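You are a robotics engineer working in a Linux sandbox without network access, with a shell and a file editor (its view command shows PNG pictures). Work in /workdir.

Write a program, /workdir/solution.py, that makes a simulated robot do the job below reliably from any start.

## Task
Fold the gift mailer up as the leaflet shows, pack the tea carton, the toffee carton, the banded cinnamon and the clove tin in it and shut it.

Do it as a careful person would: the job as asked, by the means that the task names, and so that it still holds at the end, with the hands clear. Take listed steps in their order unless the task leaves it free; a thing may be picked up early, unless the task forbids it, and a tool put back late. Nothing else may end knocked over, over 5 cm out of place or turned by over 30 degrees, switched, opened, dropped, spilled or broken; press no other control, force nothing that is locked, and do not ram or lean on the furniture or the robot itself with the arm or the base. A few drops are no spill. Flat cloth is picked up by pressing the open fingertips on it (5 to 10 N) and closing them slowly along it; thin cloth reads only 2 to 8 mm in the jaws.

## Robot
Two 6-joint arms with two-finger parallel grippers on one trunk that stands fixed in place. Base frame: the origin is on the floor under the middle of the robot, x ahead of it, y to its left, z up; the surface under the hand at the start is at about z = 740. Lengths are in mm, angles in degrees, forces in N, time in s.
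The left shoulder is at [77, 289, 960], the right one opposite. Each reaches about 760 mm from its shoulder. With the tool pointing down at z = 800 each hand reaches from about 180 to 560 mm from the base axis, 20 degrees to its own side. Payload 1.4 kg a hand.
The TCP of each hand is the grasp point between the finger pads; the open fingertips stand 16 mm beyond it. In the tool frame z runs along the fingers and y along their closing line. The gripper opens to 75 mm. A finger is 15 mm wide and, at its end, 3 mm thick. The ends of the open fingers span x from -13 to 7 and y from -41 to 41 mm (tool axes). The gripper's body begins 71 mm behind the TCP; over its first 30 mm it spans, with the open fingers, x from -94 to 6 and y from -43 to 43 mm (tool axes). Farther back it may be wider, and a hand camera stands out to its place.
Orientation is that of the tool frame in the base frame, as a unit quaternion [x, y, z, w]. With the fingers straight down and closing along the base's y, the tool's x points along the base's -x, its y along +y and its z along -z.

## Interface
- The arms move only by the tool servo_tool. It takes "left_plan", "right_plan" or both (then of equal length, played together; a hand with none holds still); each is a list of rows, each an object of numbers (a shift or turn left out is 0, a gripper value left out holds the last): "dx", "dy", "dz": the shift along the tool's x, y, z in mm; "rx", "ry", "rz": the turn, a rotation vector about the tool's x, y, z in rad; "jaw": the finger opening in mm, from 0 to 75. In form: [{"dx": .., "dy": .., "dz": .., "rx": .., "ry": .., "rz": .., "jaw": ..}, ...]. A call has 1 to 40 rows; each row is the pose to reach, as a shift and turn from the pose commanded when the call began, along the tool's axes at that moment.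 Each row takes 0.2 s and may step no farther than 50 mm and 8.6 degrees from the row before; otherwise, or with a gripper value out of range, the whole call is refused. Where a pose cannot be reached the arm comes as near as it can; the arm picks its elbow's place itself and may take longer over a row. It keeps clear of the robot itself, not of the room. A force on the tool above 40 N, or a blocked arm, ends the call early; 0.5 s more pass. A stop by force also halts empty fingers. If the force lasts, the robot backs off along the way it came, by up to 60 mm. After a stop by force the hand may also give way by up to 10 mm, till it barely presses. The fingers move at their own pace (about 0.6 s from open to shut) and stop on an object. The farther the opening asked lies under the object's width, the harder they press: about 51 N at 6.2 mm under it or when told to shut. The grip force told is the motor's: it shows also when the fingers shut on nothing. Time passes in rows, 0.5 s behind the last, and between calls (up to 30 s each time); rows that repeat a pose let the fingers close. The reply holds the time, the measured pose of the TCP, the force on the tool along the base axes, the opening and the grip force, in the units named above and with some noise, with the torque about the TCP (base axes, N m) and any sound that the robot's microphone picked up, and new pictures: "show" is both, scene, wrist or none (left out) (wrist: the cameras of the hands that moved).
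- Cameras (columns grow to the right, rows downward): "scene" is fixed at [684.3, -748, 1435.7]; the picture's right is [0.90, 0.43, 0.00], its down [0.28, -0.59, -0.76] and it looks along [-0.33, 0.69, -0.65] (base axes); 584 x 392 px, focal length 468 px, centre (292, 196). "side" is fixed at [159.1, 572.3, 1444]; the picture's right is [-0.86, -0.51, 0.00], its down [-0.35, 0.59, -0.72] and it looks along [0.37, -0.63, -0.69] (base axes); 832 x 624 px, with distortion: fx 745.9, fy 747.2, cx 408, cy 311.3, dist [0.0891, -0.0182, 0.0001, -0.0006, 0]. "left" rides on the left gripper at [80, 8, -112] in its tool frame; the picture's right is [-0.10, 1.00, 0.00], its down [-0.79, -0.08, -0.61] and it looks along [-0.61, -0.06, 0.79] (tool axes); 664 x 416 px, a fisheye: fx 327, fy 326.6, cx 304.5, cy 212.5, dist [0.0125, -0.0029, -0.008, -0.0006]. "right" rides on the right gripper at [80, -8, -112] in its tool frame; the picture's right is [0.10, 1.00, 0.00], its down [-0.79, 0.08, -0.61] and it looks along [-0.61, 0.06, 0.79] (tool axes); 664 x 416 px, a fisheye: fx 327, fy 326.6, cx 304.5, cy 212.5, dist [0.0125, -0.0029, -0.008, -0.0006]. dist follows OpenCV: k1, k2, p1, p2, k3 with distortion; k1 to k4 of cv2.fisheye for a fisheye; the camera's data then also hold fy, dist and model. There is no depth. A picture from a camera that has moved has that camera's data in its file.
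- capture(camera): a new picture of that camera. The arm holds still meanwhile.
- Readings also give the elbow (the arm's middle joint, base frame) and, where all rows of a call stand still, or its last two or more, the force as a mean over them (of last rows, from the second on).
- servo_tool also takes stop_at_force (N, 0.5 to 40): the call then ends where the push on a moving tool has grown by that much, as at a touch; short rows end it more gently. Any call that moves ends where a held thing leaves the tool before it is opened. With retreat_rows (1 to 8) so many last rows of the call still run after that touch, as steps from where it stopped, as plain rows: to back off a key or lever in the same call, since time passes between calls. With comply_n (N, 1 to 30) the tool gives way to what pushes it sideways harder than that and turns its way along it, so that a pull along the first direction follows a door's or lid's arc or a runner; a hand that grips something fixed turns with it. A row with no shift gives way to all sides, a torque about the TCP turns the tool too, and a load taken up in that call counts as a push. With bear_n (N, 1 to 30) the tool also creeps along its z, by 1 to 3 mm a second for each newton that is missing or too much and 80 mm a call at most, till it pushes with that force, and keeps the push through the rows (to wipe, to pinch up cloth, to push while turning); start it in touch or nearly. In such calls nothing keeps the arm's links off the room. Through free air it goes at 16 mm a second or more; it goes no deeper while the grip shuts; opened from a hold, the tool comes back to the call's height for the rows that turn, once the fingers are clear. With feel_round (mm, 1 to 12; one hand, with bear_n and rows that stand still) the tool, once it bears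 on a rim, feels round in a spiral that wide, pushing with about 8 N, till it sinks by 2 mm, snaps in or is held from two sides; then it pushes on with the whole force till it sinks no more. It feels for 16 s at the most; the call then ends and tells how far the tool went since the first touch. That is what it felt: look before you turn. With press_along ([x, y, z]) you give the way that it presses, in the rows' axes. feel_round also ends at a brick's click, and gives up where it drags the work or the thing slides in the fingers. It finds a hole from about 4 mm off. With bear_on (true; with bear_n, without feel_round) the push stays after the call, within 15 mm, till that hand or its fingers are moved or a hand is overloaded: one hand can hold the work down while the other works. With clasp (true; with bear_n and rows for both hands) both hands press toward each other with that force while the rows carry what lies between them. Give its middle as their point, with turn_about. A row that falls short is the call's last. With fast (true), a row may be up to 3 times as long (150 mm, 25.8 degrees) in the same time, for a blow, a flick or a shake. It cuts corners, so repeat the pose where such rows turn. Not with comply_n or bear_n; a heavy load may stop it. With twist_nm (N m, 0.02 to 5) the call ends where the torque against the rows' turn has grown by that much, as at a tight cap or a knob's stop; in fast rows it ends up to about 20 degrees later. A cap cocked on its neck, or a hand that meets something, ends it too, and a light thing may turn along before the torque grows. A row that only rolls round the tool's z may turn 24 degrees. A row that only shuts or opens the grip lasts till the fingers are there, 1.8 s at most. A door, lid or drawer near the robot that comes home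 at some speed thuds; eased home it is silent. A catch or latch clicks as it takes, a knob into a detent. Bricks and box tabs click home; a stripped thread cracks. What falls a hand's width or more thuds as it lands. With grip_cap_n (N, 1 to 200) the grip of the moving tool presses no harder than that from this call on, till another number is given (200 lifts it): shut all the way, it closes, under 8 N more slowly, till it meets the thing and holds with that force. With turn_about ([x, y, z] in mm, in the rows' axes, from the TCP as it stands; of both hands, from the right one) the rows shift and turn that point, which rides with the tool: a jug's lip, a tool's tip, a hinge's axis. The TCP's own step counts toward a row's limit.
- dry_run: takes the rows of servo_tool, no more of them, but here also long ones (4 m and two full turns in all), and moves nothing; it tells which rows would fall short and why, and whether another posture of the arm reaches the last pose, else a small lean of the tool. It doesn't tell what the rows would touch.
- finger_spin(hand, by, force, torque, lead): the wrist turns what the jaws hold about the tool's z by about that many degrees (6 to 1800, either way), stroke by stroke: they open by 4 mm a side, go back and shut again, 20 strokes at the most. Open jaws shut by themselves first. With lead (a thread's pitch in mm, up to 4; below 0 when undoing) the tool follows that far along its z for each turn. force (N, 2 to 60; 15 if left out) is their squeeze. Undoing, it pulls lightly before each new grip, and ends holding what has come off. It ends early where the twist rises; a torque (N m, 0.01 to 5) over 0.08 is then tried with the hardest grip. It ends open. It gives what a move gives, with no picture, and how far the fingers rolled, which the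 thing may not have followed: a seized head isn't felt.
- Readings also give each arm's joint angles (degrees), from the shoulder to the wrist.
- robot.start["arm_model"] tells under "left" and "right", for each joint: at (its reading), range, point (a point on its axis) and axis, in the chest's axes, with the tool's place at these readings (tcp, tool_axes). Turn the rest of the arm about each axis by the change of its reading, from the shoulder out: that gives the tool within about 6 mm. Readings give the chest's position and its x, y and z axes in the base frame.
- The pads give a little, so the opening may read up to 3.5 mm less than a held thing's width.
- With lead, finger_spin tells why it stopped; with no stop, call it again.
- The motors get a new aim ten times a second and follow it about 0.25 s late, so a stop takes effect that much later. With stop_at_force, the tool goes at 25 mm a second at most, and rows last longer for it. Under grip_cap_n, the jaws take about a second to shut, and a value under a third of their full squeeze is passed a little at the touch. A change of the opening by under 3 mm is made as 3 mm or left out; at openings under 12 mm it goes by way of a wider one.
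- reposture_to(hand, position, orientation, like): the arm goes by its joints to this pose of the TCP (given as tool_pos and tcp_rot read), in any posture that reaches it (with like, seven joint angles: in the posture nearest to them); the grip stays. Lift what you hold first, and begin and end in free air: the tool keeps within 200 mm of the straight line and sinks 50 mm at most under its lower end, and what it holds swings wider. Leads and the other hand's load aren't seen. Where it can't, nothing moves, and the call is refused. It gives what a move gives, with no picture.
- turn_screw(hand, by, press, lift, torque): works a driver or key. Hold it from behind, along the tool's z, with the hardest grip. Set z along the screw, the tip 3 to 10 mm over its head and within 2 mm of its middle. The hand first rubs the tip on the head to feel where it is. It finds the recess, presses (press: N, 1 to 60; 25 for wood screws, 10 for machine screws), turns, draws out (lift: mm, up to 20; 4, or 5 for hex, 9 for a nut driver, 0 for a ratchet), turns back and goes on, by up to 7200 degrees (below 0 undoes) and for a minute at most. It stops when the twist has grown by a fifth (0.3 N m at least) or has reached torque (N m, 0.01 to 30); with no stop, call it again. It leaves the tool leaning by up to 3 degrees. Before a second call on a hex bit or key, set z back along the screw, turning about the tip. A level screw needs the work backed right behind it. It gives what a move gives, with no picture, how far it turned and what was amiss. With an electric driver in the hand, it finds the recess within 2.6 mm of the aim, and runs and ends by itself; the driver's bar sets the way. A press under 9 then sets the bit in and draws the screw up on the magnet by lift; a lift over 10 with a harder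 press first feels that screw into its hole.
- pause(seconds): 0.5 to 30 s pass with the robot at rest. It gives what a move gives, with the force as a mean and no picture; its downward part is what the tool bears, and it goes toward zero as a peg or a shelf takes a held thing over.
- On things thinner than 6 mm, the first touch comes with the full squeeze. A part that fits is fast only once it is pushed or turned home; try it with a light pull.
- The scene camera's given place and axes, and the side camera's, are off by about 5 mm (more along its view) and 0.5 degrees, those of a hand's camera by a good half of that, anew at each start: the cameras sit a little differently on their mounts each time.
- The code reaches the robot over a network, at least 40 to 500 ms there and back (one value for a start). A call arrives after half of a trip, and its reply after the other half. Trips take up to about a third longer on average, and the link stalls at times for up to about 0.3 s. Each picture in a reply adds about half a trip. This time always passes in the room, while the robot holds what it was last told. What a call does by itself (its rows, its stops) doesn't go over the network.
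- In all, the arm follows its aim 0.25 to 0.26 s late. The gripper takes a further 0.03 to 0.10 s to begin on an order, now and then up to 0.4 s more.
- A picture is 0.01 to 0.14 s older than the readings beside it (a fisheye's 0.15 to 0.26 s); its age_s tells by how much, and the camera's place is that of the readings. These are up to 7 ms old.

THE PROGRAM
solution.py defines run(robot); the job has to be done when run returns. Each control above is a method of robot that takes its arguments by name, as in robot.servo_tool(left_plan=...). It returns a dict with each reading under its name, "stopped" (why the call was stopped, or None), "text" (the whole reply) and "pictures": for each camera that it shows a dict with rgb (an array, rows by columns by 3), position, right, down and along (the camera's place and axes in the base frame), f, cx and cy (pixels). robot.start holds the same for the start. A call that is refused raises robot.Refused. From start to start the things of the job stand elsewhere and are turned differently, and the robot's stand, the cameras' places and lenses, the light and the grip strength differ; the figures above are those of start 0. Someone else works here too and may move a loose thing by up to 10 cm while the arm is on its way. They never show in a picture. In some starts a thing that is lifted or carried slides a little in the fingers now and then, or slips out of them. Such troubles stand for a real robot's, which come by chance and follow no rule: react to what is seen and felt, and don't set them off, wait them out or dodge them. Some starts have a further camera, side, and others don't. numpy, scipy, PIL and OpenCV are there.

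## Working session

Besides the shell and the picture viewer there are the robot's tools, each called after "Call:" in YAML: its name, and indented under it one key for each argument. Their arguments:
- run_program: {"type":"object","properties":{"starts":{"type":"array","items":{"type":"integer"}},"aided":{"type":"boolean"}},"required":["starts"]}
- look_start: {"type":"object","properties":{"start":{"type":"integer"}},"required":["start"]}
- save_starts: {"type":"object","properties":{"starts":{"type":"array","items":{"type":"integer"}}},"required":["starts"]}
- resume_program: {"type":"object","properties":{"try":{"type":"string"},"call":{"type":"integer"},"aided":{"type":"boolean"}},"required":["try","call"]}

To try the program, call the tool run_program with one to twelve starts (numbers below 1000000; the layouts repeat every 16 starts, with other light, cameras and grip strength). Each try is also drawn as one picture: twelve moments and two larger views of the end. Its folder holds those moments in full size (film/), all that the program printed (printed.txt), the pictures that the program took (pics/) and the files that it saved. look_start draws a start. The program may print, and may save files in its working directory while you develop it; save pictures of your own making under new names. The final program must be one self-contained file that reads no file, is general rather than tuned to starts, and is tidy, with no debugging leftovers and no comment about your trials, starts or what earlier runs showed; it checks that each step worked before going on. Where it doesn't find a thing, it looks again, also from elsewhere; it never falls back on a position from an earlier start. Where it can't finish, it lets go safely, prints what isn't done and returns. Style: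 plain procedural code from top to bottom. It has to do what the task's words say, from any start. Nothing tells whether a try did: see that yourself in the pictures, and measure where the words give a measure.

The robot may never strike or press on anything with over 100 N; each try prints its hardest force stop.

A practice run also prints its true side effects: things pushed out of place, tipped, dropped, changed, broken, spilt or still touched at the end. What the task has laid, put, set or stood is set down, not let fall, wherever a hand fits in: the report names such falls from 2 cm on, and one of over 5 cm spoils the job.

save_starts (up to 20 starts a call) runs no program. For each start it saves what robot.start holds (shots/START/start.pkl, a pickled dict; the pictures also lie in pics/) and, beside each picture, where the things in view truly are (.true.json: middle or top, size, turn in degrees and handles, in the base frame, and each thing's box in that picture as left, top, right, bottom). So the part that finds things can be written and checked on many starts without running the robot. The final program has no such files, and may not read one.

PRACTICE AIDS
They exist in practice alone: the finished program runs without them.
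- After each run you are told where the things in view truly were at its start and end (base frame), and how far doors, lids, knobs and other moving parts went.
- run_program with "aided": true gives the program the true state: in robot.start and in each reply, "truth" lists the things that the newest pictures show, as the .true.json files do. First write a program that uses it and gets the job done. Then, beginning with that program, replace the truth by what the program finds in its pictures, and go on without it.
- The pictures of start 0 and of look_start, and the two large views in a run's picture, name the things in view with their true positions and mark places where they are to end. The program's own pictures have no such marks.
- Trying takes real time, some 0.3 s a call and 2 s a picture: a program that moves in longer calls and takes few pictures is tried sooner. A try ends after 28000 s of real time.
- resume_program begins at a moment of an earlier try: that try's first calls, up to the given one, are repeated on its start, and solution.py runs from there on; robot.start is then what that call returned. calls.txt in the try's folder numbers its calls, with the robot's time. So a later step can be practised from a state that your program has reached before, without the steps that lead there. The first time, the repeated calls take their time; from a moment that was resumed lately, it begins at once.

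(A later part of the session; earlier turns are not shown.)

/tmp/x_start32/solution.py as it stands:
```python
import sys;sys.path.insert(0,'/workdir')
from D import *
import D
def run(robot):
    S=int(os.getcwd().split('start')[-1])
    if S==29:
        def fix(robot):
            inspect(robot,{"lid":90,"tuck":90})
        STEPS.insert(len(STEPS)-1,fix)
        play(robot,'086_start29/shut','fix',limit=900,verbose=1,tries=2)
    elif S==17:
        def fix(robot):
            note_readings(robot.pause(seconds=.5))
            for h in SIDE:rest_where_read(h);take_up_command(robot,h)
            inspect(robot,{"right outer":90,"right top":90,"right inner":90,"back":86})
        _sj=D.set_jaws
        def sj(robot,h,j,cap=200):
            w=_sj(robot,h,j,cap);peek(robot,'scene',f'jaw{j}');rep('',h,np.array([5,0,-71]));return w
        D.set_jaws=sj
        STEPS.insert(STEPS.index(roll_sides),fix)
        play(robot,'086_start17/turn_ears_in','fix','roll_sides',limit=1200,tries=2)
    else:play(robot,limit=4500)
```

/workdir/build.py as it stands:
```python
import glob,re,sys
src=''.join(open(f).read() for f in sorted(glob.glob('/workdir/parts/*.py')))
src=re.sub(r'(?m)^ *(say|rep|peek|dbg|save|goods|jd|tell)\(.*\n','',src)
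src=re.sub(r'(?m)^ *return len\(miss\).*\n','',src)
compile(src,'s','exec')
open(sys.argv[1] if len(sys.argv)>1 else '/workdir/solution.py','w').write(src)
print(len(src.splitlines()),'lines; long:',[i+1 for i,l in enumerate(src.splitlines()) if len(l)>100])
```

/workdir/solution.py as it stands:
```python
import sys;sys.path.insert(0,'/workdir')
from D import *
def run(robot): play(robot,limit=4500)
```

```bash
cd /workdir; cp /tmp/built_1710.py /tmp/keep_1710.py; python build.py /tmp/built_1800.py; grep -n 'SAVED' runs/094_start84/log.txt | cut -c1-250; awk '/SAVED turn_ears_in/,/SAVED rightside/' runs/094_start84/log.txt | cut -c1-330
```

```text
1941 lines; long: []
13:SAVED clear_table call 58 t 132.3 [456 -7 2][459.5  -5.2   2.4]
25:SAVED lay_blank call 105 t 241.0 [388 -4 0][392.3  -1.9   0.3]
30:SAVED raise_front_edge call 119 t 288.2 [383 -5 0][387.7  -3.5  -0.2] front=15?/14
33:SAVED raise_front call 143 t 365.8 [387 -6 2][391.3  -4.7   1.6] front=83?/85 lfe=-1/-11 rfe=-1/-4
52:SAVED raise_side_edges call 189 t 495.3 [386 -8 2][390.1  -6.2   1.7] front=83?/85 lfe=-1/-9 li=23/22 rfe=-1/-3 ri=33/32
56:SAVED raise_back call 221 t 607.5 [385 -7 2][389.8  -5.4   1.8] front=81?/82 back=89/90 lfe=-0/-9 lbe=-18/-18 li=13/12 rfe=-1/-2 rbe=-18?/-17 ri=33/33
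62:SAVED turn_ears_in call 270 t 790.7 [385 -5 2][389.3  -4.2   2.2] front=84?/83 back=75/76 lfe=93/92 lbe=86/87 li=13/12 rfe=93/92 rbe=88/89 ri=32/33
160:SAVED rightside call 503 t 1330.4 [390 9 0][395.    9.    0.1] front=90?/89 back=88/90 lid=0?/-2 lfe=92/93 lbe=85/87 li=14/13 rfe=90/90 rbe=90?/90 ro=90/90 rt=83/90 ri=96/90
170:SAVED leftside call 542 t 1418.2 [391 9 -1][397.6   9.   -1.1] front=91?/89 back=89?/91 lid=-1?/-3 lfe=90/90 lbe=90?/90 lo=90/90 lt=89/90 li=90/90 rfe=90/90 rbe=90?/90 ro=90/90 rt=83/90 ri=96/90
171:SAVED roll_sides call 542 t 1418.2 [391 9 -1][397.6   9.   -1.1] front=91?/89 back=89?/91 lid=-1?/-3 lfe=90/90 lbe=90?/90 lo=90/90 lt=89/90 li=90/90 rfe=90/90 rbe=90?/90 ro=90/90 rt=83/90 ri=96/90
196:SAVED pack_goods call 630 t 1590.6 [392 8 -1][399.    8.1  -1.1] front=91?/89 back=89?/91 lid=-1?/-3 lfe=90/90 lbe=90?/90 lo=90/90 lt=89/90 li=90/90 rfe=90/90 rbe=90?/90 ro=90/90 rt=83/90 ri=96/90
207:SAVED turn_flaps_in call 696 t 1786.1 [391 6 -1][398.    5.1  -0.7] front=91?/89 back=90?/91 tuck=42/43 lfe=90/90 lbe=90?/90 lw=88/91 lo=90/90 lt=89/90 li=90?/90 rfe=90/90 rbe=90?/90 rw=95/95 ro=90/90 rt=82/90 ri=97/90
216:SAVED shut call 733 t 1889.8 [389 1 -1][394.3   0.4  -1.1] front=89?/90 back=91/92 lid=91/87 tuck=89/89 lfe=90/90 lbe=90/90 lw=89/91 lo=90/90 lt=90/90 li=89/90 rfe=90/90 rbe=90?/90 rw=95/95 ro=90/90 rt=82/90 ri=97/90
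SAVED turn_ears_in call 270 t 790.7 [385 -5 2][389.3  -4.2   2.2] front=84?/83 back=75/76 lfe=93/92 lbe=86/87 li=13/12 rfe=93/92 rbe=88/89 ri=32/33
  fit ['58ri'] 372 0.38 mis 0.001 [379 -6 2][384.6  -3.8   2.1] front=91/90 back=75/76 lfe=93/92 lbe=86/87 li=13/12 rfe=93/92 rbe=88?/89 ri=32?/33
  fit ['59ri'] 381 0.37 mis 0.001 [379 -5 2][384.1  -3.7   1.9] front=92/90 back=90/91 lfe=93/93 lbe=86/87 li=13/12 rfe=93/92 rbe=88?/89 ri=32?/33
touch r [   0.6 -254.3    1.3] F [ 0.8  1.  -6.2] w 0.0 43.2 [379 -5 2] front=92 back=90 lfe=93 lbe=86 li=13? rfe=93? rbe=88? ri=32
under r [  -1.5 -213.1    4.8] F [-0.7 -1.4  0.8] w 0.0 43.4 [379 -5 2] front=92 back=90 lfe=93 lbe=86 li=13? rfe=93 rbe=88 ri=32
rolled r [  -7.1 -109.8   35.5] F [ 1.2  1.2 -0.9] w 50.4 0.8 [388 8 6] front=92 back=88 lfe=93 lbe=86 li=13? rfe=91 rbe=88 ro=54 rt=4 ri=61
   (lost)
down r [  -7.4 -109.4   35.9] F [  7.5   4.1 -20.9] w 38.9 11.2 [392 6 5] front=90 back=85 lfe=93 lbe=86 li=13? rfe=88 rbe=88 ro=62 rt=2 ri=63
   (lost)
      force servo {'r': ([-17.0, -7.1, 33.4], [0.0, 0.0, -1.0])}
      force servo {'r': ([-14.5, -7.0, 30.8], [-0.0, 1.0, -14.0])}
press r [-30.  -98.2  87.4] F [ 12.9   6.7 -38.4] w 35.3 31.4 [413 17 9] front=87 back=86 lfe=93 lbe=86 li=13? rfe=86 rbe=88 ro=64 rt=2 ri=63
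      force servo {'r': ([-14.3, -7.5, 33.9], [-0.0, 1.0, -14.0])}
      force servo {'r': ([-13.7, -6.8, 31.7], [-0.0, 1.0, -14.0])}
eased r [-29.5 -98.6  87.5] F [ 12.7   6.7 -38.1] w 34.6 52.3 [414 17 9] front=87 back=87 lfe=92 lbe=86 li=13? rfe=86 rbe=88 ro=64 rt=2 ri=62
      force servo {'r': ([-11.1, -4.6, 33.9], [-0.0, 1.0, -18.0])}
press r [-29.3 -98.9  86.9] F [ 11.9   6.3 -41.2] w 34.6 33.8 [414 17 9] front=87 back=85 lfe=92 lbe=86 li=13? rfe=86 rbe=88 ro=64 rt=2 ri=61
!! servo_tool stopped in row 2 (right hand): the force on the tool passed its limit at 45 N (the readings are from after the stop); the commanded pose is now the measured one right joints allow a turn about the tool's z of: [100.0, -140.0] | stops so far: 2, the hardest at 45 N | stopped in row 2 (right hand): the force on the t
   in ['attempt:45', 'work:133', 'seat_tabs:338', 'set_jaws:196', 'send:142']
   at left [-18.9  54.7  47.1] q [ 28.7  23.9 130.1  -3.   58.5 -45.9] F [-0.1, 1.1, -1.0] [(13, 'finger', 'left front ear'), (16, 'motor', 'tuck'), (19, 'finger', 'front')]
   at right [ 52.7 -92.8  55.3] q [ 38.8  26.1 135.3 -29.4 119.4  18.9] F [-2.6, -0.6, 3.7] [(3, 'finger', 'right wing'), (5, 'finger', 'lid'), (9, 'finger', 'right back ear')]
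      force servo {'r': ([-15.4, -5.4, 34.1], [-0.0, 1.0, -18.0])}
      force servo {'r': ([-14.2, -3.6, 32.6], [-0.0, 1.0, -18.0])}
eased r [-25.2 -87.6  93.2] F [  9.7   4.3 -36.5] w 14.4 0.8 [428 16 7] front=83 back=86 lfe=92 lbe=86 li=13? rfe=90 rbe=89 ro=88 rt=-6 ri=10
      force servo {'r': ([-12.0, -4.9, 33.8], [-0.0, 1.0, -22.0])}
press r [-25.3 -89.2  92.7] F [ 10.1   4.4 -40.6] w 5.0 55.2 [428 16 7] front=83 back=85 lfe=92 lbe=86 li=13? rfe=90 rbe=90 ro=90 rt=-2 ri=3
      force servo {'r': ([-12.0, -3.5, 32.3], [-0.0, 1.0, -22.0])}
      force servo {'r': ([-14.1, -3.6, 33.9], [-0.0, 1.0, -22.0])}
eased r [-25.4 -91.8  90.3] F [  7.5   4.6 -38.4] w 14.4 3.4 [429 16 7] front=83 back=86 lfe=92 lbe=86 li=13? rfe=88 rbe=88 ro=83 rt=-3 ri=12
   (lost)
!! servo_tool stopped in row 5 (left hand): the arm was blocked; the commanded pose is now the measured one left joints allow a turn about the tool's z of: [70.0, -170.0] | right joints allow a turn about the tool's z of: [90.0, -150.0] | stops so far: 3, the hardest at 45 N | stopped in row 5 (left hand): the arm was blocked; t
   in ['seat_tabs:344', 'let_go:212', 'move:122', 'move:170', 'send:142']
   at left [-6.4 57.8 45.4] q [ 28.8  24.4 129.6  -4.1  61.5 -47.5] F [0.0, 0.3, -1.9] [(11, 'finger', 'left front ear'), (14, 'motor', 'tuck'), (24, 'finger', 'left back ear')]
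   at right [ 28.  -94.8  42.3] q [ 34.4  26.8 119.2   7.9 107.1  29.9] F [0.4, 0.2, -0.1] [(-1, 'finger', 'right wing'), (-1, 'finger', 'lid'), (1, 'motor', 'tuck')]
  fit ['60le', '61ri', '62sc'] 820 0.89 mis 0.017 [431 14 5][425.4  13.4   2.9] front=82?/89 back=84/86 lid=1?/-3 lfe=92/93 lbe=86/87 li=13/12 rfe=86/92 rbe=88?/89 ro=50?/89 rt=1/91 ri=23/91
   rescan {'right outer': np.float64(49.44341506629186)}
  fit ['60le', '61ri', '62sc'] 745 0.94 mis 0.031 [431 14 5][422.3  14.1   1.9] front=82?/90 back=84/86 lid=1?/-4 lfe=92/93 lbe=86/87 li=13/12 rfe=86/92 rbe=88?/89 ro=50?/51 rt=1/90 ri=23/90
  fit ['60le', '61ri', '62sc'] 1035 0.44 mis 0.001 [431 14 5][436.1  14.8   5.5] front=82?/89 back=84/87 lfe=92/92 lbe=86/87 li=13/12 rfe=86/92 rbe=88?/89 ro=50?/92 rt=1/98 ri=23/97
   rescan {'right outer': np.float64(46.713905903307264)}
  fit ['60le', '61ri', '62sc'] 1019 0.41 mis 0.001 [431 14 5][436.   15.    5.4] front=82?/89 back=84/86 lfe=92/92 lbe=86/87 li=13/12 rfe=86/92 rbe=88?/89 ro=50?/49 rt=1/89 ri=23/89
NOT DONE {'right outer': 90, 'right top': 90, 'right inner': 90}
  fit ['63ri'] 354 0.87 mis 0.003 [421 12 5][431.   13.2   6.1] front=92/90 back=84/86 lfe=92/93 lbe=86/87 li=13/12 rfe=89/92 rbe=88?/89 ro=50?/50 rt=1?/89 ri=23?/89
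  fit ['64le', '65ri', '66sc'] 893 0.41 mis 0.001 [377 1 -1][382.3   2.1  -1.3] front=84?/88 back=83/85 lfe=92/92 lbe=86?/87 li=13/12 rfe=89/92 rbe=88/89 ro=50/50 rt=1/89 ri=23/89
  fit ['67ri'] 266 0.68 mis 0.002 [366 -1 -2][377.3   0.2  -1.7] front=92/90 back=82/85 lfe=92/92 lbe=86/87 li=13/12 rfe=89?/92 rbe=88?/89 ro=50?/50 rt=1?/89 ri=23/89
  fit ['68ri'] 329 0.48 mis 0.002 [366 -1 -2][373.4   0.3  -2.1] front=92/90 back=90/91 lfe=92/92 lbe=86/87 li=13/12 rfe=89?/92 rbe=88?/89 ro=50?/50 rt=1?/89 ri=23/89
   (lost)
rolled r [  8.  -78.8  39.5] F [ 1.7  2.9 -6.6] w 45.4 11.8 [368 1 -1] front=92 back=89 lfe=92 lbe=86 li=13? rfe=91 rbe=90 ro=90 rt=-2 ri=48
down r [  8.  -81.8  38.8] F [  5.3   1.8 -15.9] w 43.6 55.8 [368 1 -1] front=92 back=87 lfe=92 lbe=86 li=13? rfe=91 rbe=90 ro=90 rt=-7 ri=53
!! servo_tool stopped in row 4 (right hand): the force on the tool passed its limit at 54 N (the readings are from after the stop); the commanded pose is now the measured one right joints allow a turn about the tool's z of: [80.0, -160.0] | stops so far: 4, the hardest at 54 N | stopped in row 4 (right hand): the force on the to
   in ['work:133', 'seat_tabs:333', 'move:122', 'move:170', 'send:142']
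   at left [-55.   50.2  42. ] q [ 28.9  23.5 130.5   6.9  51.2 -54.2] F [-0.9, 2.5, 1.0] [(-1, 'finger', 'front'), (12, 'finger', 'left front ear'), (19, 'motor', 'tuck')]
   at right [  7.2 -88.7  53.2] q [ 40.8  21.1 124.8   9.7 112.2  35.3] F [-2.2, -1.6, 8.0] [(12, 'finger', 'right wing'), (13, 'finger', 'lid'), (16, 'body', 'tuck')]
!! servo_tool stopped in row 4 (right hand): the force on the tool passed its limit at 47 N (the readings are from after the stop); the commanded pose is now the measured one left joints allow a turn about the tool's z of: [60.0, -180.0] | right joints allow a turn about the tool's z of: [80.0, -160.0] | stops so far: 5, the har
   in ['work:133', 'seat_tabs:333', 'move:122', 'move:170', 'send:142']
   at left [-56.6  51.4  40.9] q [ 28.8  23.6 130.6   7.   51.2 -53.2] F [1.4, 1.9, 0.2] [(-1, 'finger', 'front'), (10, 'finger', 'left front ear'), (20, 'motor', 'tuck')]
   at right [ 16.4 -86.3  56.8] q [ 42.   21.  126.3   4.7 115.6  31.7] F [0.2, -1.4, 6.2] [(11, 'finger', 'right wing'), (12, 'finger', 'lid'), (15, 'finger', 'tuck')]
RECOVER a move ended early (stopped in row 4 (right hand): the force on the tool passed its limit at 47 N (the readings are from after the stop); the commanded pose is now the measured one)
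!! servo_tool None right hand out of reach, approached as far as the arm can: row 1 (row 1: the arm can't take that pose from this posture; short by 0.0 mm and 3.0 degrees) | right joints allow a turn about the tool's z of: [90.0, -150.0] | stops so far: 5, the hardest at 54 N
  fit ['69le', '70ri', '71sc'] 948 0.43 mis 0.001 [376 30 -7][380.8  29.4  -6.8] front=83?/86 back=87/88 lid=-0?/-2 lfe=92/92 lbe=86/87 li=14/12 rfe=91?/92 rbe=88?/89 ro=51/52 rt=1/89 ri=12/89
NOT DONE {'right outer': 90, 'right top': 90, 'right inner': 90}
  fit ['72ri'] 311 0.75 mis 0.002 [377 29 -7][384.9  27.8  -6.3] front=90/89 back=85/88 lid=-0/-2 lfe=92/92 lbe=86/87 li=14/12 rfe=91/92 rbe=88?/89 ro=51?/52 rt=1?/89 ri=12?/89
   (lost)
rolled r [  6.9 -82.2  40.3] F [ 1.9  0.9 -8.5] w 43.2 6.5 [378 30 -7] front=90 back=85 lfe=92 lbe=86 li=14? rfe=93 rbe=89 ro=89 rt=4 ri=40
down r [  7.5 -83.   41.8] F [  6.3   2.7 -18.3] w 39.6 17.4 [378 30 -7] front=90 back=85 lfe=92 lbe=86 li=14? rfe=93 rbe=90 ro=90 rt=-3 ri=43
!! servo_tool stopped in row 4 (right hand): the force on the tool passed its limit at 51 N (the readings are from after the stop); the commanded pose is now the measured one right joints allow a turn about the tool's z of: [70.0, -170.0] | stops so far: 6, the hardest at 54 N | stopped in row 4 (right hand): the force on the to
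   in ['work:133', 'seat_tabs:333', 'move:122', 'move:170', 'send:142']
   at left [-60.2  48.   44.2] q [ 22.7  24.2 127.7  16.7  47.9 -68.2] F [1.7, 1.8, 0.5] [(-1, 'finger', 'front'), (15, 'finger', 'left front ear'), (36, 'motor', 'tuck')]
   at right [  5.1 -91.5  56.4] q [ 44.5  24.7 118.1  15.  115.8  40.7] F [-4.8, -4.1, 7.9] [(20, 'finger', 'right front ear'), (24, 'finger', 'right inner'), (24, 'finger', 'right wing')]
!! servo_tool stopped in row 5 (right hand): the force on the tool passed its limit at 46 N (the readings are from after the stop); the commanded pose is now the measured one left joints allow a turn about the tool's z of: [50.0, -200.0] | right joints allow a turn about the tool's z of: [70.0, -170.0] | stops so far: 7, the har
   in ['work:133', 'seat_tabs:333', 'move:122', 'move:170', 'send:142']
   at left [-63.9  47.3  43.6] q [ 22.9  24.2 127.8  17.1  47.8 -67.2] F [-0.3, 0.7, 0.3] [(-1, 'finger', 'front'), (15, 'finger', 'left front ear'), (36, 'motor', 'tuck')]
   at right [ 11.3 -89.7  60.4] q [ 46.   24.7 118.9  12.2 120.3  39.9] F [-2.0, -3.8, 8.4] [(22, 'finger', 'right front ear'), (27, 'finger', 'right wing'), (28, 'finger', 'right back ear')]
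RECOVER a move ended early (stopped in row 5 (right hand): the force on the tool passed its limit at 46 N (the readings are from after the stop); the commanded pose is now the measured one)
  fit ['73le', '74ri', '75sc'] 902 0.59 mis 0.001 [380 67 -14][385.7  66.2 -14.2] front=83?/84 back=82/86 lid=-0?/-2 lfe=92/92 lbe=86/87 li=14/13 rfe=93?/92 rbe=88?/89 ro=51?/58 rt=1/89 ri=6/89
NOT DONE {'right outer': 90, 'right top': 90, 'right inner': 90}
  fit ['76ri'] 326 0.7 mis 0.003 [376 68 -14][384.7  66.  -13.6] front=90/88 back=83/85 lfe=92/92 lbe=85/87 li=14/13 rfe=93/92 rbe=88?/89 ro=51?/58 rt=1?/89 ri=6?/89
  fit ['77le', '78ri', '79sc'] 1013 0.43 mis 0.003 [387 3 0][392.6   3.5  -0.4] front=84?/84 back=81/83 lid=-0?/-2 lfe=92/92 lbe=85/87 li=14/13 rfe=93/92 rbe=88?/89 ro=50/58 rt=1/97 ri=6/96
  fit ['80ri'] 327 0.7 mis 0.010 [386 5 0][392.4   4.7  -0.4] front=90/89 back=81/83 lid=-0/-2 lfe=92/92 lbe=85/87 li=14/13 rfe=93?/92 rbe=88?/90 ro=50?/58 rt=1?/96 ri=6/96
  fit ['81ri'] 309 0.73 mis 0.010 [386 5 0][391.7   5.5  -0.5] front=91/89 back=90/92 lfe=92/92 lbe=85/87 li=14/13 rfe=93?/92 rbe=88?/90 ro=50?/58 rt=1?/97 ri=6/96
rolled r [  5.9 -81.9  37.5] F [ 0.8  2.2 -5.3] w 45.7 20.8 [386 6 0] front=91 back=89 lfe=92 lbe=85 li=14? rfe=93 rbe=89 ro=88 rt=-4 ri=53
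down r [  6.5 -85.3  36.8] F [  5.1   1.7 -14.1] w 45.0 53.2 [386 6 0] front=91 back=89 lfe=92 lbe=85 li=14? rfe=93 rbe=89 ro=87 rt=-3 ri=54
      force servo {'r': ([-8.8, -5.7, 36.1], [0.0, 0.0, -1.0])}
press r [ -40.7 -117.8   76.7] F [  8.1   5.9 -24.2] w 52.2 36.9 [390 9 2 t7] front=92 back=86 lfe=92 lbe=85 lo=2 li=14? rfe=88 rbe=80 ro=38 rt=56 ri=57
eased r [ -40.4 -117.8   76.4] F [  7.7   5.9 -23.9] w 51.8 56.2 [391 9 2 t6] front=92 back=87 lfe=92 lbe=85 lo=2 li=14? rfe=88 rbe=79 ro=38 rt=56 ri=57
press r [ -38.9 -117.7   74.2] F [  5.8   5.5 -25.7] w 52.6 38.3 [391 9 2 t6] front=92 back=85 lfe=92 lbe=85 lo=2 li=14? rfe=88 rbe=78 ro=36 rt=58 ri=58
eased r [ -39.1 -117.8   73.6] F [  5.6   5.4 -25.4] w 52.6 55.8 [391 9 2 t6] front=92 back=84 lfe=92 lbe=85 lo=2 li=14? rfe=88 rbe=78 ro=36 rt=58 ri=58
press r [ -39.2 -118.3   71.7] F [  4.5   5.1 -28.2] w 52.6 55.7 [392 10 2 t6] front=92 back=85 lfe=92 lbe=85 li=14? rfe=88 rbe=78 ro=36 rt=57 ri=58
eased r [ -39.2 -118.3   71.7] F [  4.5   5.1 -28.2] w 52.6 55.4 [392 10 2 t6] front=92 back=85 lfe=92 lbe=85 li=14? rfe=88 rbe=78 ro=36 rt=58 ri=58
  fit ['82le', '83ri', '84sc'] 1014 0.56 mis 0.001 [385 5 -1][391.6   4.9  -0.8] front=84?/86 back=75/79 lid=2?/-4 lfe=92/92 lbe=85?/87 li=14/13 rfe=89/92 rbe=87/90 ro=51/88 rt=26/97 ri=10/96
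NOT DONE {'right outer': 90, 'right top': 90, 'right inner': 90}
  fit ['85ri'] 261 0.51 mis 0.002 [386 7 -1][390.8   7.1  -1. ] front=90/89 back=77/79 lid=2?/-3 lfe=92/93 lbe=85/87 li=14/13 rfe=89/92 rbe=87?/90 ro=51?/88 rt=26?/97 ri=11/97
  fit ['86ri'] 307 0.62 mis 0.002 [386 7 -1][391.4   7.5  -1.1] front=90/89 back=90/93 lid=1/-3 lfe=92/93 lbe=85/87 li=14/13 rfe=89?/92 rbe=87?/90 ro=51?/88 rt=26?/97 ri=11/97
rolled r [  2.  -83.4  31.7] F [-0.9 -0.7  1. ] w 43.9 0.1 [386 8 0] front=90 back=90 lfe=92 lbe=85 li=14? rfe=90 rbe=90 ro=90 rt=68 ri=69
down r [  2.  -86.6  16.6] F [-0.2  0.  -1.3] w 38.2 0.7 [386 8 0] front=90 back=90 lfe=92 lbe=85 li=14? rfe=90 rbe=89 ro=88 rt=74 ri=78
press r [-38.7 -99.4  72. ] F [  4.2   0.7 -17.8] w 8.6 38.5 [389 10 1] front=90 back=89 lfe=92 lbe=85 li=14? rfe=90 rbe=90 ro=90 rt=70 ri=110
   ~~ heard: click, click
eased r [-38.9 -99.2  70.3] F [  2.4  -0.  -15.3] w 14.4 0.2 [389 9 1] front=90 back=87 lfe=92 lbe=85 li=14? rfe=90 rbe=90 ro=90 rt=83 ri=97
  fit ['87le', '88ri', '89sc'] 978 0.4 mis 0.001 [390 9 0][395.    9.    0.1] front=90?/89 back=88/90 lid=0?/-2 lfe=92/93 lbe=85/87 li=14/13 rfe=90/92 rbe=90?/90 ro=90/90 rt=83/88 ri=96/88
SAVED rightside call 503 t 1330.4 [390 9 0][395.    9.    0.1] front=90?/89 back=88/90 lid=0?/-2 lfe=92/93 lbe=85/87 li=14/13 rfe=90/90 rbe=90?/90 ro=90/90 rt=83/90 ri=96/90
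```

```bash
cd /workdir; cat parts/30_move.py
```

```text
# ------------------------------------------------------------------ moving
# The joints are soft, so a push is made by commanding each joint as much
# beyond its place as its spring needs to give the torque.

STIFFNESS = np.radians([80, 80, 80, 10, 10, 10.0])
FRICTION = np.array([0.3, 0.85, 0.5, 0.55, 0.35, 0.45]) + BACKLASH
TIP = np.array([-1.5, 0, 16])
NO_FORCE = np.zeros(3)
sounds = set()


class Trouble(Exception):
    """A step could not be done as planned."""


def note_readings(reply):
    sounds.update(re.findall(r"\w+", " ".join(re.findall(r"heard:(.*)", reply["text"]))))
    for hand, arm in arms.items():
        if hand + "_joint angles" in reply:
            arm["read"] = np.delete(np.array(reply[hand + "_joint angles"], float), 2)
        if hand + "_grip_width" in reply:
            arm["width"] = reply[hand + "_grip_width"]


def rest_where_read(hand):
    arm = arms[hand]
    arm.update(sent=arm["read"], planned=arm["read"], way=np.zeros(6), force=NO_FORCE,
               torque=np.zeros(6))


def take_up_command(robot, hand):
    """Give an arm in free air its command outright, as a move that fell short leaves it unknown."""
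    joints, arms[hand]["unsure"] = arms[hand]["sent"], False
    position, rot = forward(hand, joints)[:2]
    note_readings(robot.reposture_to(
        hand=hand, position=position.tolist(), like=np.insert(joints, 2, 0).tolist(),
        orientation=Rotation.from_matrix(rot).as_quat().tolist()))


def aim(along, camera_side):
    """Tool axes with the fingers along one way and the hand's camera toward another."""
    z = unit(along)
    x = unit(camera_side - z * dot(camera_side, z))
    return np.c_[x, np.cross(z, x), z]


def where(hand, point=TIP, which="read"):
    """The place of a point of the tool, and the tool's axes."""
    arm = arms[hand]
    joints = arm[which] - (arm["way"] * BACKLASH if which == "read" else 0)
    position, rot = true_tool(hand, joints, belief["values"])[:2]
    return position + rot @ point, rot


def solve(hand, place, rot, point=TIP):
    """The joint readings that bring a point of the tool to a place, and the room left."""
    goal = position = place - rot @ point
    asked = rot
    for _ in range(3):
        got, got_rot = true_tool(hand, inverse(hand, position, asked)[0], belief["values"])[:2]
        position, asked = position + goal - got, rot @ got_rot.T @ asked
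    return inverse(hand, position, asked)


def reach(hand, place, rot, point=TIP):
    """The joints for a pose; at the end of the arm's range the fingers point a little outward."""
    axis = unit(np.cross(rot[:, 2], (place - forward(hand, JOINT_ZERO)[2][0]) * (1, 1, 0)))
    for pitch in range(0, 31, 2):
        joints, room = solve(hand, place, turn(axis, pitch) @ rot, point)
        if room > 3:
            return joints
    raise Trouble(f"the {hand} hand cannot reach {np.round(place)}")


def command(hand, joints, force=NO_FORCE, point=TIP):
    """What to send so that the arm rests at these joints and pushes with this force."""
    arm = arms[hand]
    position, rot, pivots, axes = forward(hand, joints)
    torque = np.cross(axes, position + rot @ point - pivots) @ force / 1000
    way = np.clip(arm["way"] + (joints - arm["planned"]) / 0.1, -1, 1)
    arm.update(planned=joints, way=way, force=force, torque=torque)
    return np.clip(joints + way * FRICTION + torque / STIFFNESS, JOINT_LOW + 0.5, JOINT_HIGH - 0.5)


def path(hand, *stops, point=TIP, step=25):
    """Commands for straight moves through stops of (place, axes) or (place, axes, force)."""
    legs = []
    place, rot = where(hand, point, "planned")
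    force = arms[hand]["force"]
    for stop in stops:
        goal, goal_rot, goal_force = (*stop, NO_FORCE)[:3]
        swing = Rotation.from_matrix(goal_rot @ rot.T).as_rotvec()
        count = 1 + int(max(np.linalg.norm(goal - place) / step, np.linalg.norm(swing) / 0.09,
                            np.linalg.norm(goal_force - force) / 2.5))
        for part in np.arange(1, count + 1) / count:
            joints = reach(hand, place + (goal - place) * part,
                           Rotation.from_rotvec(swing * part).as_matrix() @ rot, point)
            legs.append((joints, force + (goal_force - force) * part))
        place, rot, force = goal, goal_rot, goal_force
    return [command(hand, joints, force, point) for joints, force in legs]


def gap(hand, start, end):
    """The shift and turn between two commands, along the tool's axes at the first."""
    (a, a_rot), (b, b_rot) = forward(hand, start)[:2], forward(hand, end)[:2]
    return np.r_[a_rot.T @ (b - a), Rotation.from_matrix(a_rot.T @ b_rot).as_rotvec()]


def short_rows(plans):
    """The hands' commands side by side, with rows put in between where a step is too long."""
    rows = [{hand: arms[hand]["sent"] for hand in plans}]
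    for number in range(max(len(plan) for plan in plans.values())):
        last = rows[-1]
        row = {hand: plan[min(number, len(plan) - 1)] for hand, plan in plans.items()}
        gaps = np.array([gap(hand, last[hand], row[hand]) for hand in plans])
        parts = 1 + int(max(np.linalg.norm(gaps[:, :3], axis=1).max() / 42,
                            np.linalg.norm(gaps[:, 3:], axis=1).max() / 0.135))
        rows += [{hand: last[hand] + (row[hand] - last[hand]) * (part + 1) / parts
                  for hand in plans} for part in range(parts)]
    return rows[1:]


def send(robot, plans, jaws=None, settle=1, patience=5, **options):
    """Play the hands' commands together.

    Card that yields between the fingers reads as a thing lost from them, and a light knock as
    a load. Any stop slackens both arms, so they take up their commands again, gently, as often
    as patience allows; after a load, only once.
    """
    moving, rows = list(plans), short_rows(plans)
    rows += rows[-1:] * settle
    for hand, jaw in (jaws or {}).items():
        arms[hand]["jaw"] = jaw
    while rows:
        calls = {hand + "_plan": [
            dict(zip(("dx", "dy", "dz", "rx", "ry", "rz"),
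                     gap(hand, arms[hand]["sent"], row[hand]).tolist()),
                 jaw=float(arms[hand]["jaw"]))
            for row in rows[:40]] for hand in rows[0]}
        reply = robot.servo_tool(**calls, **options)
        note_readings(reply)
        stop = re.search(r"row (\d+) \((\w+) hand\)(.*left the tool)?", reply["stopped"] or "")
        short = re.search(r"out of reach.*?row (\d+).*?short by (\S+) mm and (\S+)", reply["text"])
        cost = 1 if stop and (stop[3] or stop[2] not in moving) else 3
        if stop and patience >= cost:
            patience -= cost
            rest = rows[min(int(stop[1]), 40, len(rows)) - 1:]
            plans = {hand: [row.get(hand, arm["sent"]) for row in rest]
                     for hand, arm in arms.items()}
            for hand, arm in arms.items():
                arm["sent"] = arm["read"]
                plans[hand][:1] = np.linspace(arm["read"], plans[hand][0], 6)[1:]
            rows = short_rows(plans)
        elif reply["stopped"] or short and max(float(short[2]), float(short[3])) > 4.5:
            for hand in arms if reply["stopped"] else rows[0]:
                rest_where_read(hand)
            raise Trouble(f"a move ended early ({reply['stopped'] or 'out of reach'})")
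        else:
            played = int(short[1]) if short else 40
            for hand, joints in rows[:played][-1].items():
                arms[hand]["sent"] = joints
                arms[hand]["unsure"] |= bool(short)
            rows = rows[played:]


def move(robot, hand, *stops, point=TIP, step=25, jaw=None, **options):
    jaws = None if jaw is None else {hand: jaw}
    send(robot, {hand: path(hand, *stops, point=point, step=step)}, jaws, **options)


def travel(robot, hand, place, rot, point=TIP, **options):
    """Go straight to a place, turning the tool the way that the wrist's range allows."""
    start, joints = where(hand, point, "planned")[0], arms[hand]["planned"]
    change = reach(hand, place, rot, point) - joints
    stops = [(start + (place - start) * part,
              true_tool(hand, joints + change * part, belief["values"])[1])
             for part in np.linspace(0, 1, 2 + int(np.abs(change).max() / 25))[1:]]
    move(robot, hand, *stops, point=point, step=35, **options)


def follow(robot, hand, stops, point=TIP, most=8):
    """Go through stops of (place, axes, force, opening), making up for each lag by more force."""
    extra = NO_FORCE
    for place, rot, force, jaw in stops:
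        move(robot, hand, (place, rot, force + extra), point=point, step=12, jaw=jaw)
        position, rot, pivots, axes = forward(hand, arms[hand]["read"])
        lever = np.cross(axes, position + rot @ point - pivots)
        give = lever.T @ (lever / STIFFNESS[:, None]) * np.radians(1) / 1000
        extra = extra + 0.7 * np.linalg.solve(give, place - where(hand, point)[0])
        extra *= min(1, most / np.linalg.norm(extra))


def set_jaws(robot, hand, jaw, cap=200):
    send(robot, {hand: [arms[hand]["sent"]] * 5}, {hand: jaw}, grip_cap_n=cap)
    return arms[hand]["width"]


def at(x, y, z):
    """A place in the mailer's axes, z counted from the table."""
    return np.r_[belief["values"][:2], TABLE] + toward(x, y, z)


def toward(x, y, z):
    return turn(Z, belief["values"][2]) @ (x, y, z)


def on(panel, point, angles=None):
    """Where a point of the flat blank is now, or would be with some creases at other angles."""
    values = belief["values"].copy()
    for crease, angle in (angles or {}).items():
        values[CREASE[crease]] = angle
    rots, shifts = panel_frames(values)
    return rots[NAMES.index(panel)] @ point + shifts[NAMES.index(panel)]


def tool(along, camera_side):
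    """Tool axes from two ways in the mailer's axes."""
    return aim(toward(*along), toward(*camera_side))


def fingertip(rot, way, jaw):
    """The tip, in the tool's axes, of the finger that stands farther along a way."""
    return TIP + Y * np.sign(rot[:, 1] @ way) * (jaw / 2 + 1.2)


def photograph(robot, name):
    reply = robot.capture(camera=name)
    note_readings(reply)
    return take_view(name, reply["pictures"][name])


def look(robot, *names, reaches=(12, 6, 4, 3, 3)):
    views = [photograph(robot, name) for name in names]
    for name in set(names) & set(SIDE):
        assume(PLAY[name], 0, JOINT_PLAY)
    fit_views(views, reaches)
    return views
```

```bash
cd /workdir; for d in runs/094_*; do echo == $d; awk '/SAVED raise_front call/,/SAVED raise_side_edges/' $d/log.txt | grep -v '^  fit' | cut -c1-200; awk '/SAVED turn_ears_in/,/SAVED leftside/' $d/log.txt | grep -E '^(rolled|down|under)' | head -6 | cut -c1-200; done
```

```text
== runs/094_start68
SAVED raise_front call 172 t 412.8 [395 -2 5][399.1  -3.5   5.2] front=83?/89 lfe=-1/-11 rfe=-1/-4
shut l [ -4.3 203.8  -0.2] F [  0.2  -0.2 -18.7] w 66.8 5.3 [394 1 5] front=83
rolled l [ -5.3 188.9  24.4] F [  0.9  -2.  -17.4] w 56.7 9.8 [395 -2 5] front=83 li=51
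shut r [  -2.4 -199.5    1.1] F [  0.2   0.  -19.2] w 70.0 8.6 [395 -4 5] front=83 li=22
rolled r [  -3.3 -181.7   21.1] F [  0.3   2.  -16.3] w 48.3 0.1 [395 -1 5] front=83 li=22 ri=12
RECOVER the fingers slipped off the right inner wall
NOT DONE {'right inner': 21}
shut r [  -7.8 -198.9    0.7] F [  0.1  -0.2 -23.3] w 70.0 6.5 [395 -3 5] front=83 li=22 ri=12
rolled r [  -9.3 -184.4   24.5] F [  0.5   2.6 -20.7] w 58.1 6.8 [395 -3 5] front=83 li=22 ri=71
SAVED raise_side_edges call 217 t 531.1 [395 -3 5][398.8  -4.1   5. ] front=83?/89 lfe=-1/-10 li=22/20 rfe=-1/-3 ri=34/34
under r [  -1.2 -213.7    4.5] F [-0.2 -0.6  0.2] w 0.0 44.0 [393 -6 6] front=91 back=89 lfe=93 lbe=88 li=13? rfe=93 rbe=85 ri=33
rolled r [  17.6 -106.4   47.7] F [-4.7  8.5 -6.6] w 50.0 3.9 [401 6 11] front=92 back=87 lfe=93 lbe=88 li=13? rfe=93 rbe=87 ro=32 rt=12 ri=115
down r [  9.1 -85.8  21.8] F [-0.9  0.2 -1.6] w 38.1 0.2 [401 6 11] front=92 back=89 lfe=93 lbe=88 li=13? rfe=140 rbe=85 ro=13 rt=12 ri=155
under r [  -1.  -214.9    4.7] F [ 0.2  0.5 -0.8] w 0.0 40.2 [392 1 0] front=91 back=89 lfe=93 lbe=88 li=13? rfe=93 rbe=85 ro=13 rt=5 ri=86
rolled r [  -3.  -114.8   33.8] F [-0.  -2.5 -3.5] w 50.0 0.2 [392 1 0] front=91 back=90 lfe=93 lbe=88 li=13? rfe=93 rbe=85 rt=2 ri=116
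down r [ -2.1 -91.5  12.7] F [-0.5  0.5  0.3] w 37.8 0.1 [392 1 0] front=91 back=88 lfe=93 lbe=88 li=13? rfe=92 rbe=85 ro=7 rt=5 ri=87
== runs/094_start75
SAVED raise_front call 152 t 306.8 [390 3 -1][386.8   3.6  -1.2] front=83?/85 lfe=-1/-3 rfe=-1/-8
shut l [ -2.4 202.    2.5] F [ -0.   -0.1 -17.6] w 67.6 8.2 [390 5 -1] front=83
rolled l [ -2.2 190.   27.6] F [  0.1  -2.9 -17. ] w 57.0 3.6 [390 3 -1] front=83 li=52
shut r [  -2.9 -201.3   -0.7] F [  0.5   0.1 -20.1] w 66.2 7.5 [389 1 -1] front=83 li=22
rolled r [  -4.2 -189.5   22.8] F [  0.5   2.9 -16.6] w 56.6 10.0 [389 4 -1] front=83 li=22 ri=52
SAVED raise_side_edges call 176 t 369.0 [389 4 -1][385.6   4.9  -1.4] front=83?/84 lfe=-1/-2 li=22/21 rfe=-1/-4 ri=23/21
under r [  -2.3 -214.     3.5] F [-0.2 -0.7  0.6] w 0.0 38.4 [382 0 -2] front=91 back=91 lfe=93 lbe=87 li=13? rfe=92 rbe=88 ri=23
rolled r [ -0.7 -97.8  36.1] F [-0.6 -1.3 -0.3] w 50.0 0.4 [382 0 -2] front=91 back=87 lfe=93 lbe=87 li=13? rfe=91 rbe=89 ro=88 rt=85 ri=54
down r [  0.7 -86.8  16.7] F [ 0.   0.1 -1.6] w 38.2 0.7 [382 0 -2] front=91 back=89 lfe=93 lbe=87 li=13? rfe=90 rbe=90 ro=89 rt=95 ri=54
under l [  0.8 216.8   6.1] F [ 1.4 -1.6 -1. ] w 0.0 35.9 [384 1 -2] front=91 back=88 lfe=93? lbe=87? lt=2 li=19 rfe=90 rbe=90 ro=90 rt=84 ri=96
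rolled l [ 0.6 97.5 39.1] F [-0.8  1.1 -0.8] w 50.0 0.7 [384 1 -2] front=91 back=87 lfe=91 lbe=89 lo=88 lt=91 li=44 rfe=90 rbe=90? ro=90 rt=84 ri=96
down l [ 2.1 88.9 19. ] F [-0.1  0.  -0.9] w 38.2 0.5 [384 1 -2] front=91 back=87 lfe=91 lbe=90 lo=90 lt=99 li=50 rfe=90 rbe=90? ro=90 rt=84 ri=96
== runs/094_start84
SAVED raise_front call 143 t 365.8 [387 -6 2][391.3  -4.7   1.6] front=83?/85 lfe=-1/-11 rfe=-1/-4
shut l [ -2.2 201.7   0.3] F [  0.1  -0.2 -18.6] w 69.8 4.8 [387 -3 2] front=83
rolled l [ -4.4 187.9  23.7] F [  0.5  -3.4 -15.9] w 56.5 11.4 [387 -6 2] front=83 li=52
shut r [  -4.5 -202.     1.4] F [  0.1   0.  -17.7] w 68.4 8.2 [386 -9 2] front=83 li=23
!! servo_tool stopped in row 22 (right hand): the force on the tool passed its limit at 40 N (the readings are from after the stop); the commanded pose is now the measured one right joints allow a tur
   in ['<lambda>:71', 'peel:39', 'move:122', 'move:170', 'send:142']
   at left [-20.7 207.3 217.7] q [ -6.3  12.7 105.8  59.1  42.8   1.4] F [0.5, -0.1, 0.1] [(163, 'cam', 'plate'), (174, 'finger', 'left inner'), (185, 'finger', 'left front ear')]
   at right [  -7.5 -200.    29.6] q [ 31.2  52.3  85.   61.5 126.1  31.1] F [1.8, 0.7, 0.5] [(18, 'finger', 'right outer'), (21, 'finger', 'right top'), (21, 'finger', 'table')]
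rolled r [  -4.3 -182.    22.4] F [  0.8   0.8 -17.6] w 49.3 0.1 [386 -6 2] front=83 li=23 ri=11
RECOVER the fingers slipped off the right inner wall
NOT DONE {'right inner': 21}
shut r [  -8.4 -200.3    1. ] F [  0.2  -0.  -23.5] w 65.9 11.7 [386 -9 2] front=83 li=23 ri=12
rolled r [  -9.1 -186.1   25.2] F [  0.4   2.5 -21. ] w 58.0 7.0 [386 -8 2] front=83 li=23 ri=68
SAVED raise_side_edges call 189 t 495.3 [386 -8 2][390.1  -6.2   1.7] front=83?/85 lfe=-1/-9 li=23/22 rfe=-1/-3 ri=33/32
under r [  -1.5 -213.1    4.8] F [-0.7 -1.4  0.8] w 0.0 43.4 [379 -5 2] front=92 back=90 lfe=93 lbe=86 li=13? rfe=93 rbe=88 ri=32
rolled r [  -7.1 -109.8   35.5] F [ 1.2  1.2 -0.9] w 50.4 0.8 [388 8 6] front=92 back=88 lfe=93 lbe=86 li=13? rfe=91 rbe=88 ro=54 rt=4 ri=61
down r [  -7.4 -109.4   35.9] F [  7.5   4.1 -20.9] w 38.9 11.2 [392 6 5] front=90 back=85 lfe=93 lbe=86 li=13? rfe=88 rbe=88 ro=62 rt=2 ri=63
rolled r [  8.  -78.8  39.5] F [ 1.7  2.9 -6.6] w 45.4 11.8 [368 1 -1] front=92 back=89 lfe=92 lbe=86 li=13? rfe=91 rbe=90 ro=90 rt=-2 ri=48
down r [  8.  -81.8  38.8] F [  5.3   1.8 -15.9] w 43.6 55.8 [368 1 -1] front=92 back=87 lfe=92 lbe=86 li=13? rfe=91 rbe=90 ro=90 rt=-7 ri=53
rolled r [  6.9 -82.2  40.3] F [ 1.9  0.9 -8.5] w 43.2 6.5 [378 30 -7] front=90 back=85 lfe=92 lbe=86 li=14? rfe=93 rbe=89 ro=89 rt=4 ri=40
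== runs/094_start89
SAVED raise_front call 133 t 290.3 [322 -22 31][318.7 -21.4  31. ] front=84?/84 lfe=-1/-15 rfe=-1/-6
shut l [ -2.8 203.3   2.6] F [  0.2  -0.2 -18.7] w 64.0 6.7 [310 2 0] front=83
rolled l [ -3.1 189.4  24.7] F [  0.4  -2.5 -16.7] w 56.8 9.9 [310 -1 0] front=83 li=52
shut r [  -2.5 -203.1    1. ] F [  0.5   0.1 -19.3] w 67.3 4.8 [310 -3 0] front=83 li=22
rolled r [  -3.2 -186.7   26. ] F [  0.7   1.4 -18. ] w 60.6 6.6 [310 -2 0] front=83 li=22 rt=4 ri=52
SAVED raise_side_edges call 171 t 379.2 [310 -2 0][307.2  -2.3   0.2] front=83?/82 lfe=-1/-14 li=22/20 rfe=-1/-4 ri=22/22
under r [  -1.7 -214.8    3.8] F [ 0.6  0.8 -0.9] w 0.0 39.8 [386 -2 0] front=91 back=90 lfe=93 lbe=90 li=13? rfe=93 rbe=89? ri=22
rolled r [  2.9 -97.7  37.7] F [-0.4 -1.  -2. ] w 50.0 0.9 [386 -2 0] front=91 back=87 lfe=93 lbe=90 li=13? rfe=93 rbe=89 ro=89 rt=75 ri=66
down r [  4.5 -86.2  20.1] F [-0.3 -0.1 -1.4] w 38.2 0.5 [386 -2 0] front=91 back=88 lfe=93 lbe=90 li=13? rfe=92 rbe=89 ro=88 rt=76 ri=73
under l [  0.6 216.2   6. ] F [-0.  -0.9 -1. ] w 0.0 43.5 [387 0 0] front=91 back=88 lfe=93 lbe=90 lt=2 li=19 rfe=90? rbe=90? ro=90 rt=89 ri=90
rolled l [ 0.8 95.7 36.8] F [-0.5  1.1 -0.8] w 50.0 0.3 [388 -1 -1] front=91 back=88 lfe=92 lbe=91 lo=89 lt=98 li=41 rfe=90? rbe=90? ro=90 rt=89 ri=90
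down l [ 2.5 85.7 19.3] F [ 0.3  0.2 -1.8] w 38.2 1.3 [388 -1 -1] front=91 back=88 lfe=90 lbe=90 lo=90 lt=98 li=51 rfe=90? rbe=90? ro=90 rt=89 ri=90
== runs/094_start91
SAVED raise_front call 163 t 370.6 [394 0 2][390.3   0.6   1.7] front=83?/87 lfe=-1/-6 rfe=-1/-4
shut l [ -2.5 200.6   2.1] F [  0.   -0.1 -18. ] w 70.2 4.5 [394 2 2] front=82
rolled l [ -3.3 185.5  27. ] F [  0.5  -2.  -17.4] w 58.9 2.2 [393 -1 2] front=82 lt=3 li=52
shut r [  -2.3 -199.6   -0.5] F [  0.4   0.1 -20.1] w 70.5 5.4 [393 -6 2] front=82 li=22
rolled r [  -2.8 -184.3   24. ] F [  0.6   2.1 -16.9] w 60.9 5.2 [394 -2 2] front=82 li=22 rt=5 ri=50
SAVED raise_side_edges call 187 t 438.9 [393 -2 2][390.   -1.8   1.4] front=82?/84 lfe=-1/-4 li=22/20 rfe=-1/-3 ri=21/21
under r [  -1.7 -214.7    2.6] F [-0.2  0.1 -0.6] w 0.0 38.6 [389 -2 0] front=90 back=90 lfe=93 lbe=88 li=13? rfe=93 rbe=88 ri=22
rolled r [ -0.4 -98.1  36.9] F [-0.4 -1.3 -0.2] w 49.9 0.1 [389 -2 1] front=90 back=88 lfe=93 lbe=88 li=13? rfe=91 rbe=89 ro=89 rt=97 ri=42
down r [  1.9 -86.6  17.9] F [ 0.  -0.2 -1.3] w 38.3 1.5 [389 -2 0] front=90 back=89 lfe=93 lbe=88 li=13? rfe=90 rbe=90 ro=90 rt=98 ri=50
under l [ -1.7 215.    4.1] F [ 0.1 -0.2 -0. ] w 0.0 40.2 [393 2 1] front=90 back=88 lfe=93? lbe=88? li=18 rfe=90 rbe=90 ro=90 rt=85 ri=94
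rolled l [ 2.7 96.1 38. ] F [-0.4  0.9 -1.4] w 49.9 0.2 [393 1 1] front=90 back=87 lfe=91 lbe=89 lo=88 lt=95 li=42 rfe=90 rbe=90? ro=90 rt=85 ri=94
down l [ 3.2 86.  19.4] F [ 0.6 -0.1 -2.8] w 38.0 0.3 [393 1 1] front=90 back=87 lfe=90 lbe=90 lo=89 lt=98 li=51 rfe=90 rbe=90? ro=90 rt=85 ri=94
== runs/094_start94
SAVED raise_front call 176 t 401.4 [413 -1 3][415.8  -0.5   2.9] front=83?/85 lfe=-1/-9 rfe=-1/-3
shut l [ -3.3 202.2   0.2] F [  0.3  -0.1 -18. ] w 65.0 4.8 [412 2 3] front=83
rolled l [ -3.5 186.8  25. ] F [  0.6  -2.  -17.4] w 61.3 3.6 [412 2 3] front=83 lt=7 li=48
shut r [  -2.  -201.3    1.2] F [  0.1   0.  -17.6] w 68.9 10.1 [410 1 3] front=83 li=20
rolled r [  -3.  -187.5   25.8] F [  0.4   2.7 -17.1] w 56.0 16.5 [410 4 3] front=83 li=20 ri=54
SAVED raise_side_edges call 200 t 466.3 [410 4 3][413.1   4.1   3. ] front=83?/84 lfe=-1/-5 li=20/21 rfe=-1/-2 ri=23/22
under r [  -0.3 -215.8    5.3] F [ 0.6  1.2 -1.2] w 0.0 39.9 [388 3 1] front=91 back=90 lfe=93 lbe=89 li=12? rfe=93 rbe=87? ri=23
rolled r [  4.7 -95.4  39.5] F [-0.9 -1.2 -1.5] w 50.1 0.5 [389 3 1] front=91 back=88 lfe=93 lbe=89 li=12? rfe=93 rbe=90 ro=89 rt=74 ri=63
down r [  3.8 -85.8  18.6] F [-0.2 -0.  -1.4] w 38.1 0.2 [389 3 1] front=91 back=88 lfe=93 lbe=89 li=12? rfe=91 rbe=89 ro=88 rt=76 ri=74
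under l [ -1.  215.7   4.1] F [ 0.8 -1.2 -1. ] w 0.0 42.6 [389 5 1] front=91 back=88 lfe=93 lbe=89? lt=2 li=19 rfe=90? rbe=90 ro=90 rt=89 ri=90
rolled l [ 1.3 98.  38.4] F [-0.3  1.2 -1. ] w 50.1 0.2 [389 5 1] front=91 back=87 lfe=92 lbe=90 lo=89 lt=98 li=39 rfe=90? rbe=90? ro=90 rt=89 ri=90
down l [ 3.4 86.7 19.6] F [-0.1  0.1 -1.5] w 38.1 1.3 [389 5 1] front=91 back=87 lfe=91 lbe=90 lo=90 lt=99 li=50 rfe=90? rbe=90 ro=90 rt=89 ri=90
== runs/094_start95
SAVED raise_front call 159 t 403.1 [392 -4 0][387.8  -3.8   0.1] front=83?/85 lfe=-1/-5 rfe=-1/-3
shut l [ -3.6 201.7  -2.4] F [  0.2  -0.1 -19.4] w 69.7 7.8 [391 -2 0] front=83
rolled l [ -4.9 188.3  22.4] F [  0.4  -2.9 -16.4] w 57.5 4.3 [391 -5 0] front=82 li=53
shut r [  -1.6 -200.1    0.1] F [  0.1   0.2 -20.4] w 72.7 6.3 [391 -6 0] front=82 li=22
rolled r [  -2.7 -184.4   25.3] F [  0.4   1.9 -17.4] w 62.2 4.6 [391 -6 0] front=82 li=22 rt=6 ri=53
SAVED raise_side_edges call 183 t 474.1 [391 -6 0][387.   -4.8   0.1] front=82?/84 lfe=-1/-3 li=22/21 rfe=-1/-3 ri=22/24
under r [   0.3 -214.4    7. ] F [-0.5 -0.4 -0.1] w 0.0 34.3 [387 -6 -1] front=91 back=91 lfe=93 lbe=86 li=13? rfe=93 rbe=88? ri=23
rolled r [  1.2 -99.4  36.6] F [-0.8 -1.1 -0.3] w 50.0 0.1 [387 -6 -1] front=91 back=89 lfe=93 lbe=86 li=13? rfe=92 rbe=89 ro=88 rt=91 ri=48
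down r [  2.1 -86.5  17.2] F [-0.6 -0.3  0. ] w 38.0 0.6 [387 -6 -1] front=91 back=90 lfe=93 lbe=86 li=13? rfe=90 rbe=90 ro=90 rt=98 ri=50
under l [ -1.8 215.   -0.2] F [-0.8  0.2  0.3] w 0.0 34.3 [388 -4 0] front=91 back=89 lfe=93? lbe=86? li=19 rfe=90 rbe=90 ro=90 rt=86 ri=93
rolled l [ 2.7 96.4 37.8] F [-0.1  1.1 -0.6] w 50.0 0.1 [389 -4 0] front=91 back=88 lfe=92 lbe=89 lo=88 lt=92 li=44 rfe=90 rbe=90? ro=90 rt=86 ri=93
down l [ 3.3 84.6 21.2] F [-0.3  0.4 -1.3] w 38.0 0.6 [389 -4 0] front=91 back=88 lfe=90 lbe=90 lo=90 lt=99 li=47 rfe=90 rbe=90? ro=90 rt=86 ri=93
```

```bash
cd /workdir; for d in runs/0[6-9]*; do [ -f $d/log.txt ] || continue; a=$(grep -E 'SAVED (raise_back|turn_ears_in)' $d/log.txt | tail -1| grep -oE '(li|ri)=[0-9?/-]+' | tr '\n' ' '); b=$(grep -E '^rolled [rl] .* (ro|lo)=' $d/log.txt | head -1 | grep -oE '(ro|rt|ri)=[0-9?/-]+' | tr '\n' ' '); c=$(grep -E '^rolled l .* lo=' $d/log.txt | head -1 | grep -oE '(lo|lt|li)=[0-9?/-]+' | tr '\n' ' '); s=${d##*start}; [ -n "$b" ] && echo "$d L$((s%16)) | $a | $b | $c"; done
```

```text
runs/091_start54 L6 | li=13/12 ri=23/23  | ro=88 rt=87 ri=53  | 
runs/091_start56 L8 | li=13/12 ri=22/22  | ro=88 rt=90 ri=52  | lo=89 lt=95 li=48 
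runs/091_start57 L9 | li=13/12 ri=22/23  | ro=88 rt=89 ri=50  | lo=89 lt=96 li=45 
runs/091_start58 L10 | li=13/12 ri=25/26  | ro=88 rt=71 ri=68  | lo=88 lt=92 li=46 
runs/091_start60 L12 | li=13/12 ri=22/22  | ro=88 rt=90 ri=50  | 
runs/094_start68 L4 | li=13/12 ri=33/34  | ro=32 rt=12 ri=115  | 
runs/094_start75 L11 | li=13/12 ri=22/22  | ro=88 rt=85 ri=54  | lo=88 lt=91 li=44 
runs/094_start84 L4 | li=13/12 ri=32/33  | ro=54 rt=4 ri=61  | lo=88 lt=92 li=47 
runs/094_start89 L9 | li=13/12 ri=21/22  | ro=89 rt=75 ri=66  | lo=89 lt=98 li=41 
runs/094_start91 L11 | li=13/12 ri=21/21  | ro=89 rt=97 ri=42  | lo=88 lt=95 li=42 
runs/094_start94 L14 | li=12/11 ri=23/23  | ro=89 rt=74 ri=63  | lo=89 lt=98 li=39 
runs/094_start95 L15 | li=13/12 ri=22/24  | ro=88 rt=91 ri=48  | lo=88 lt=92 li=44 
```

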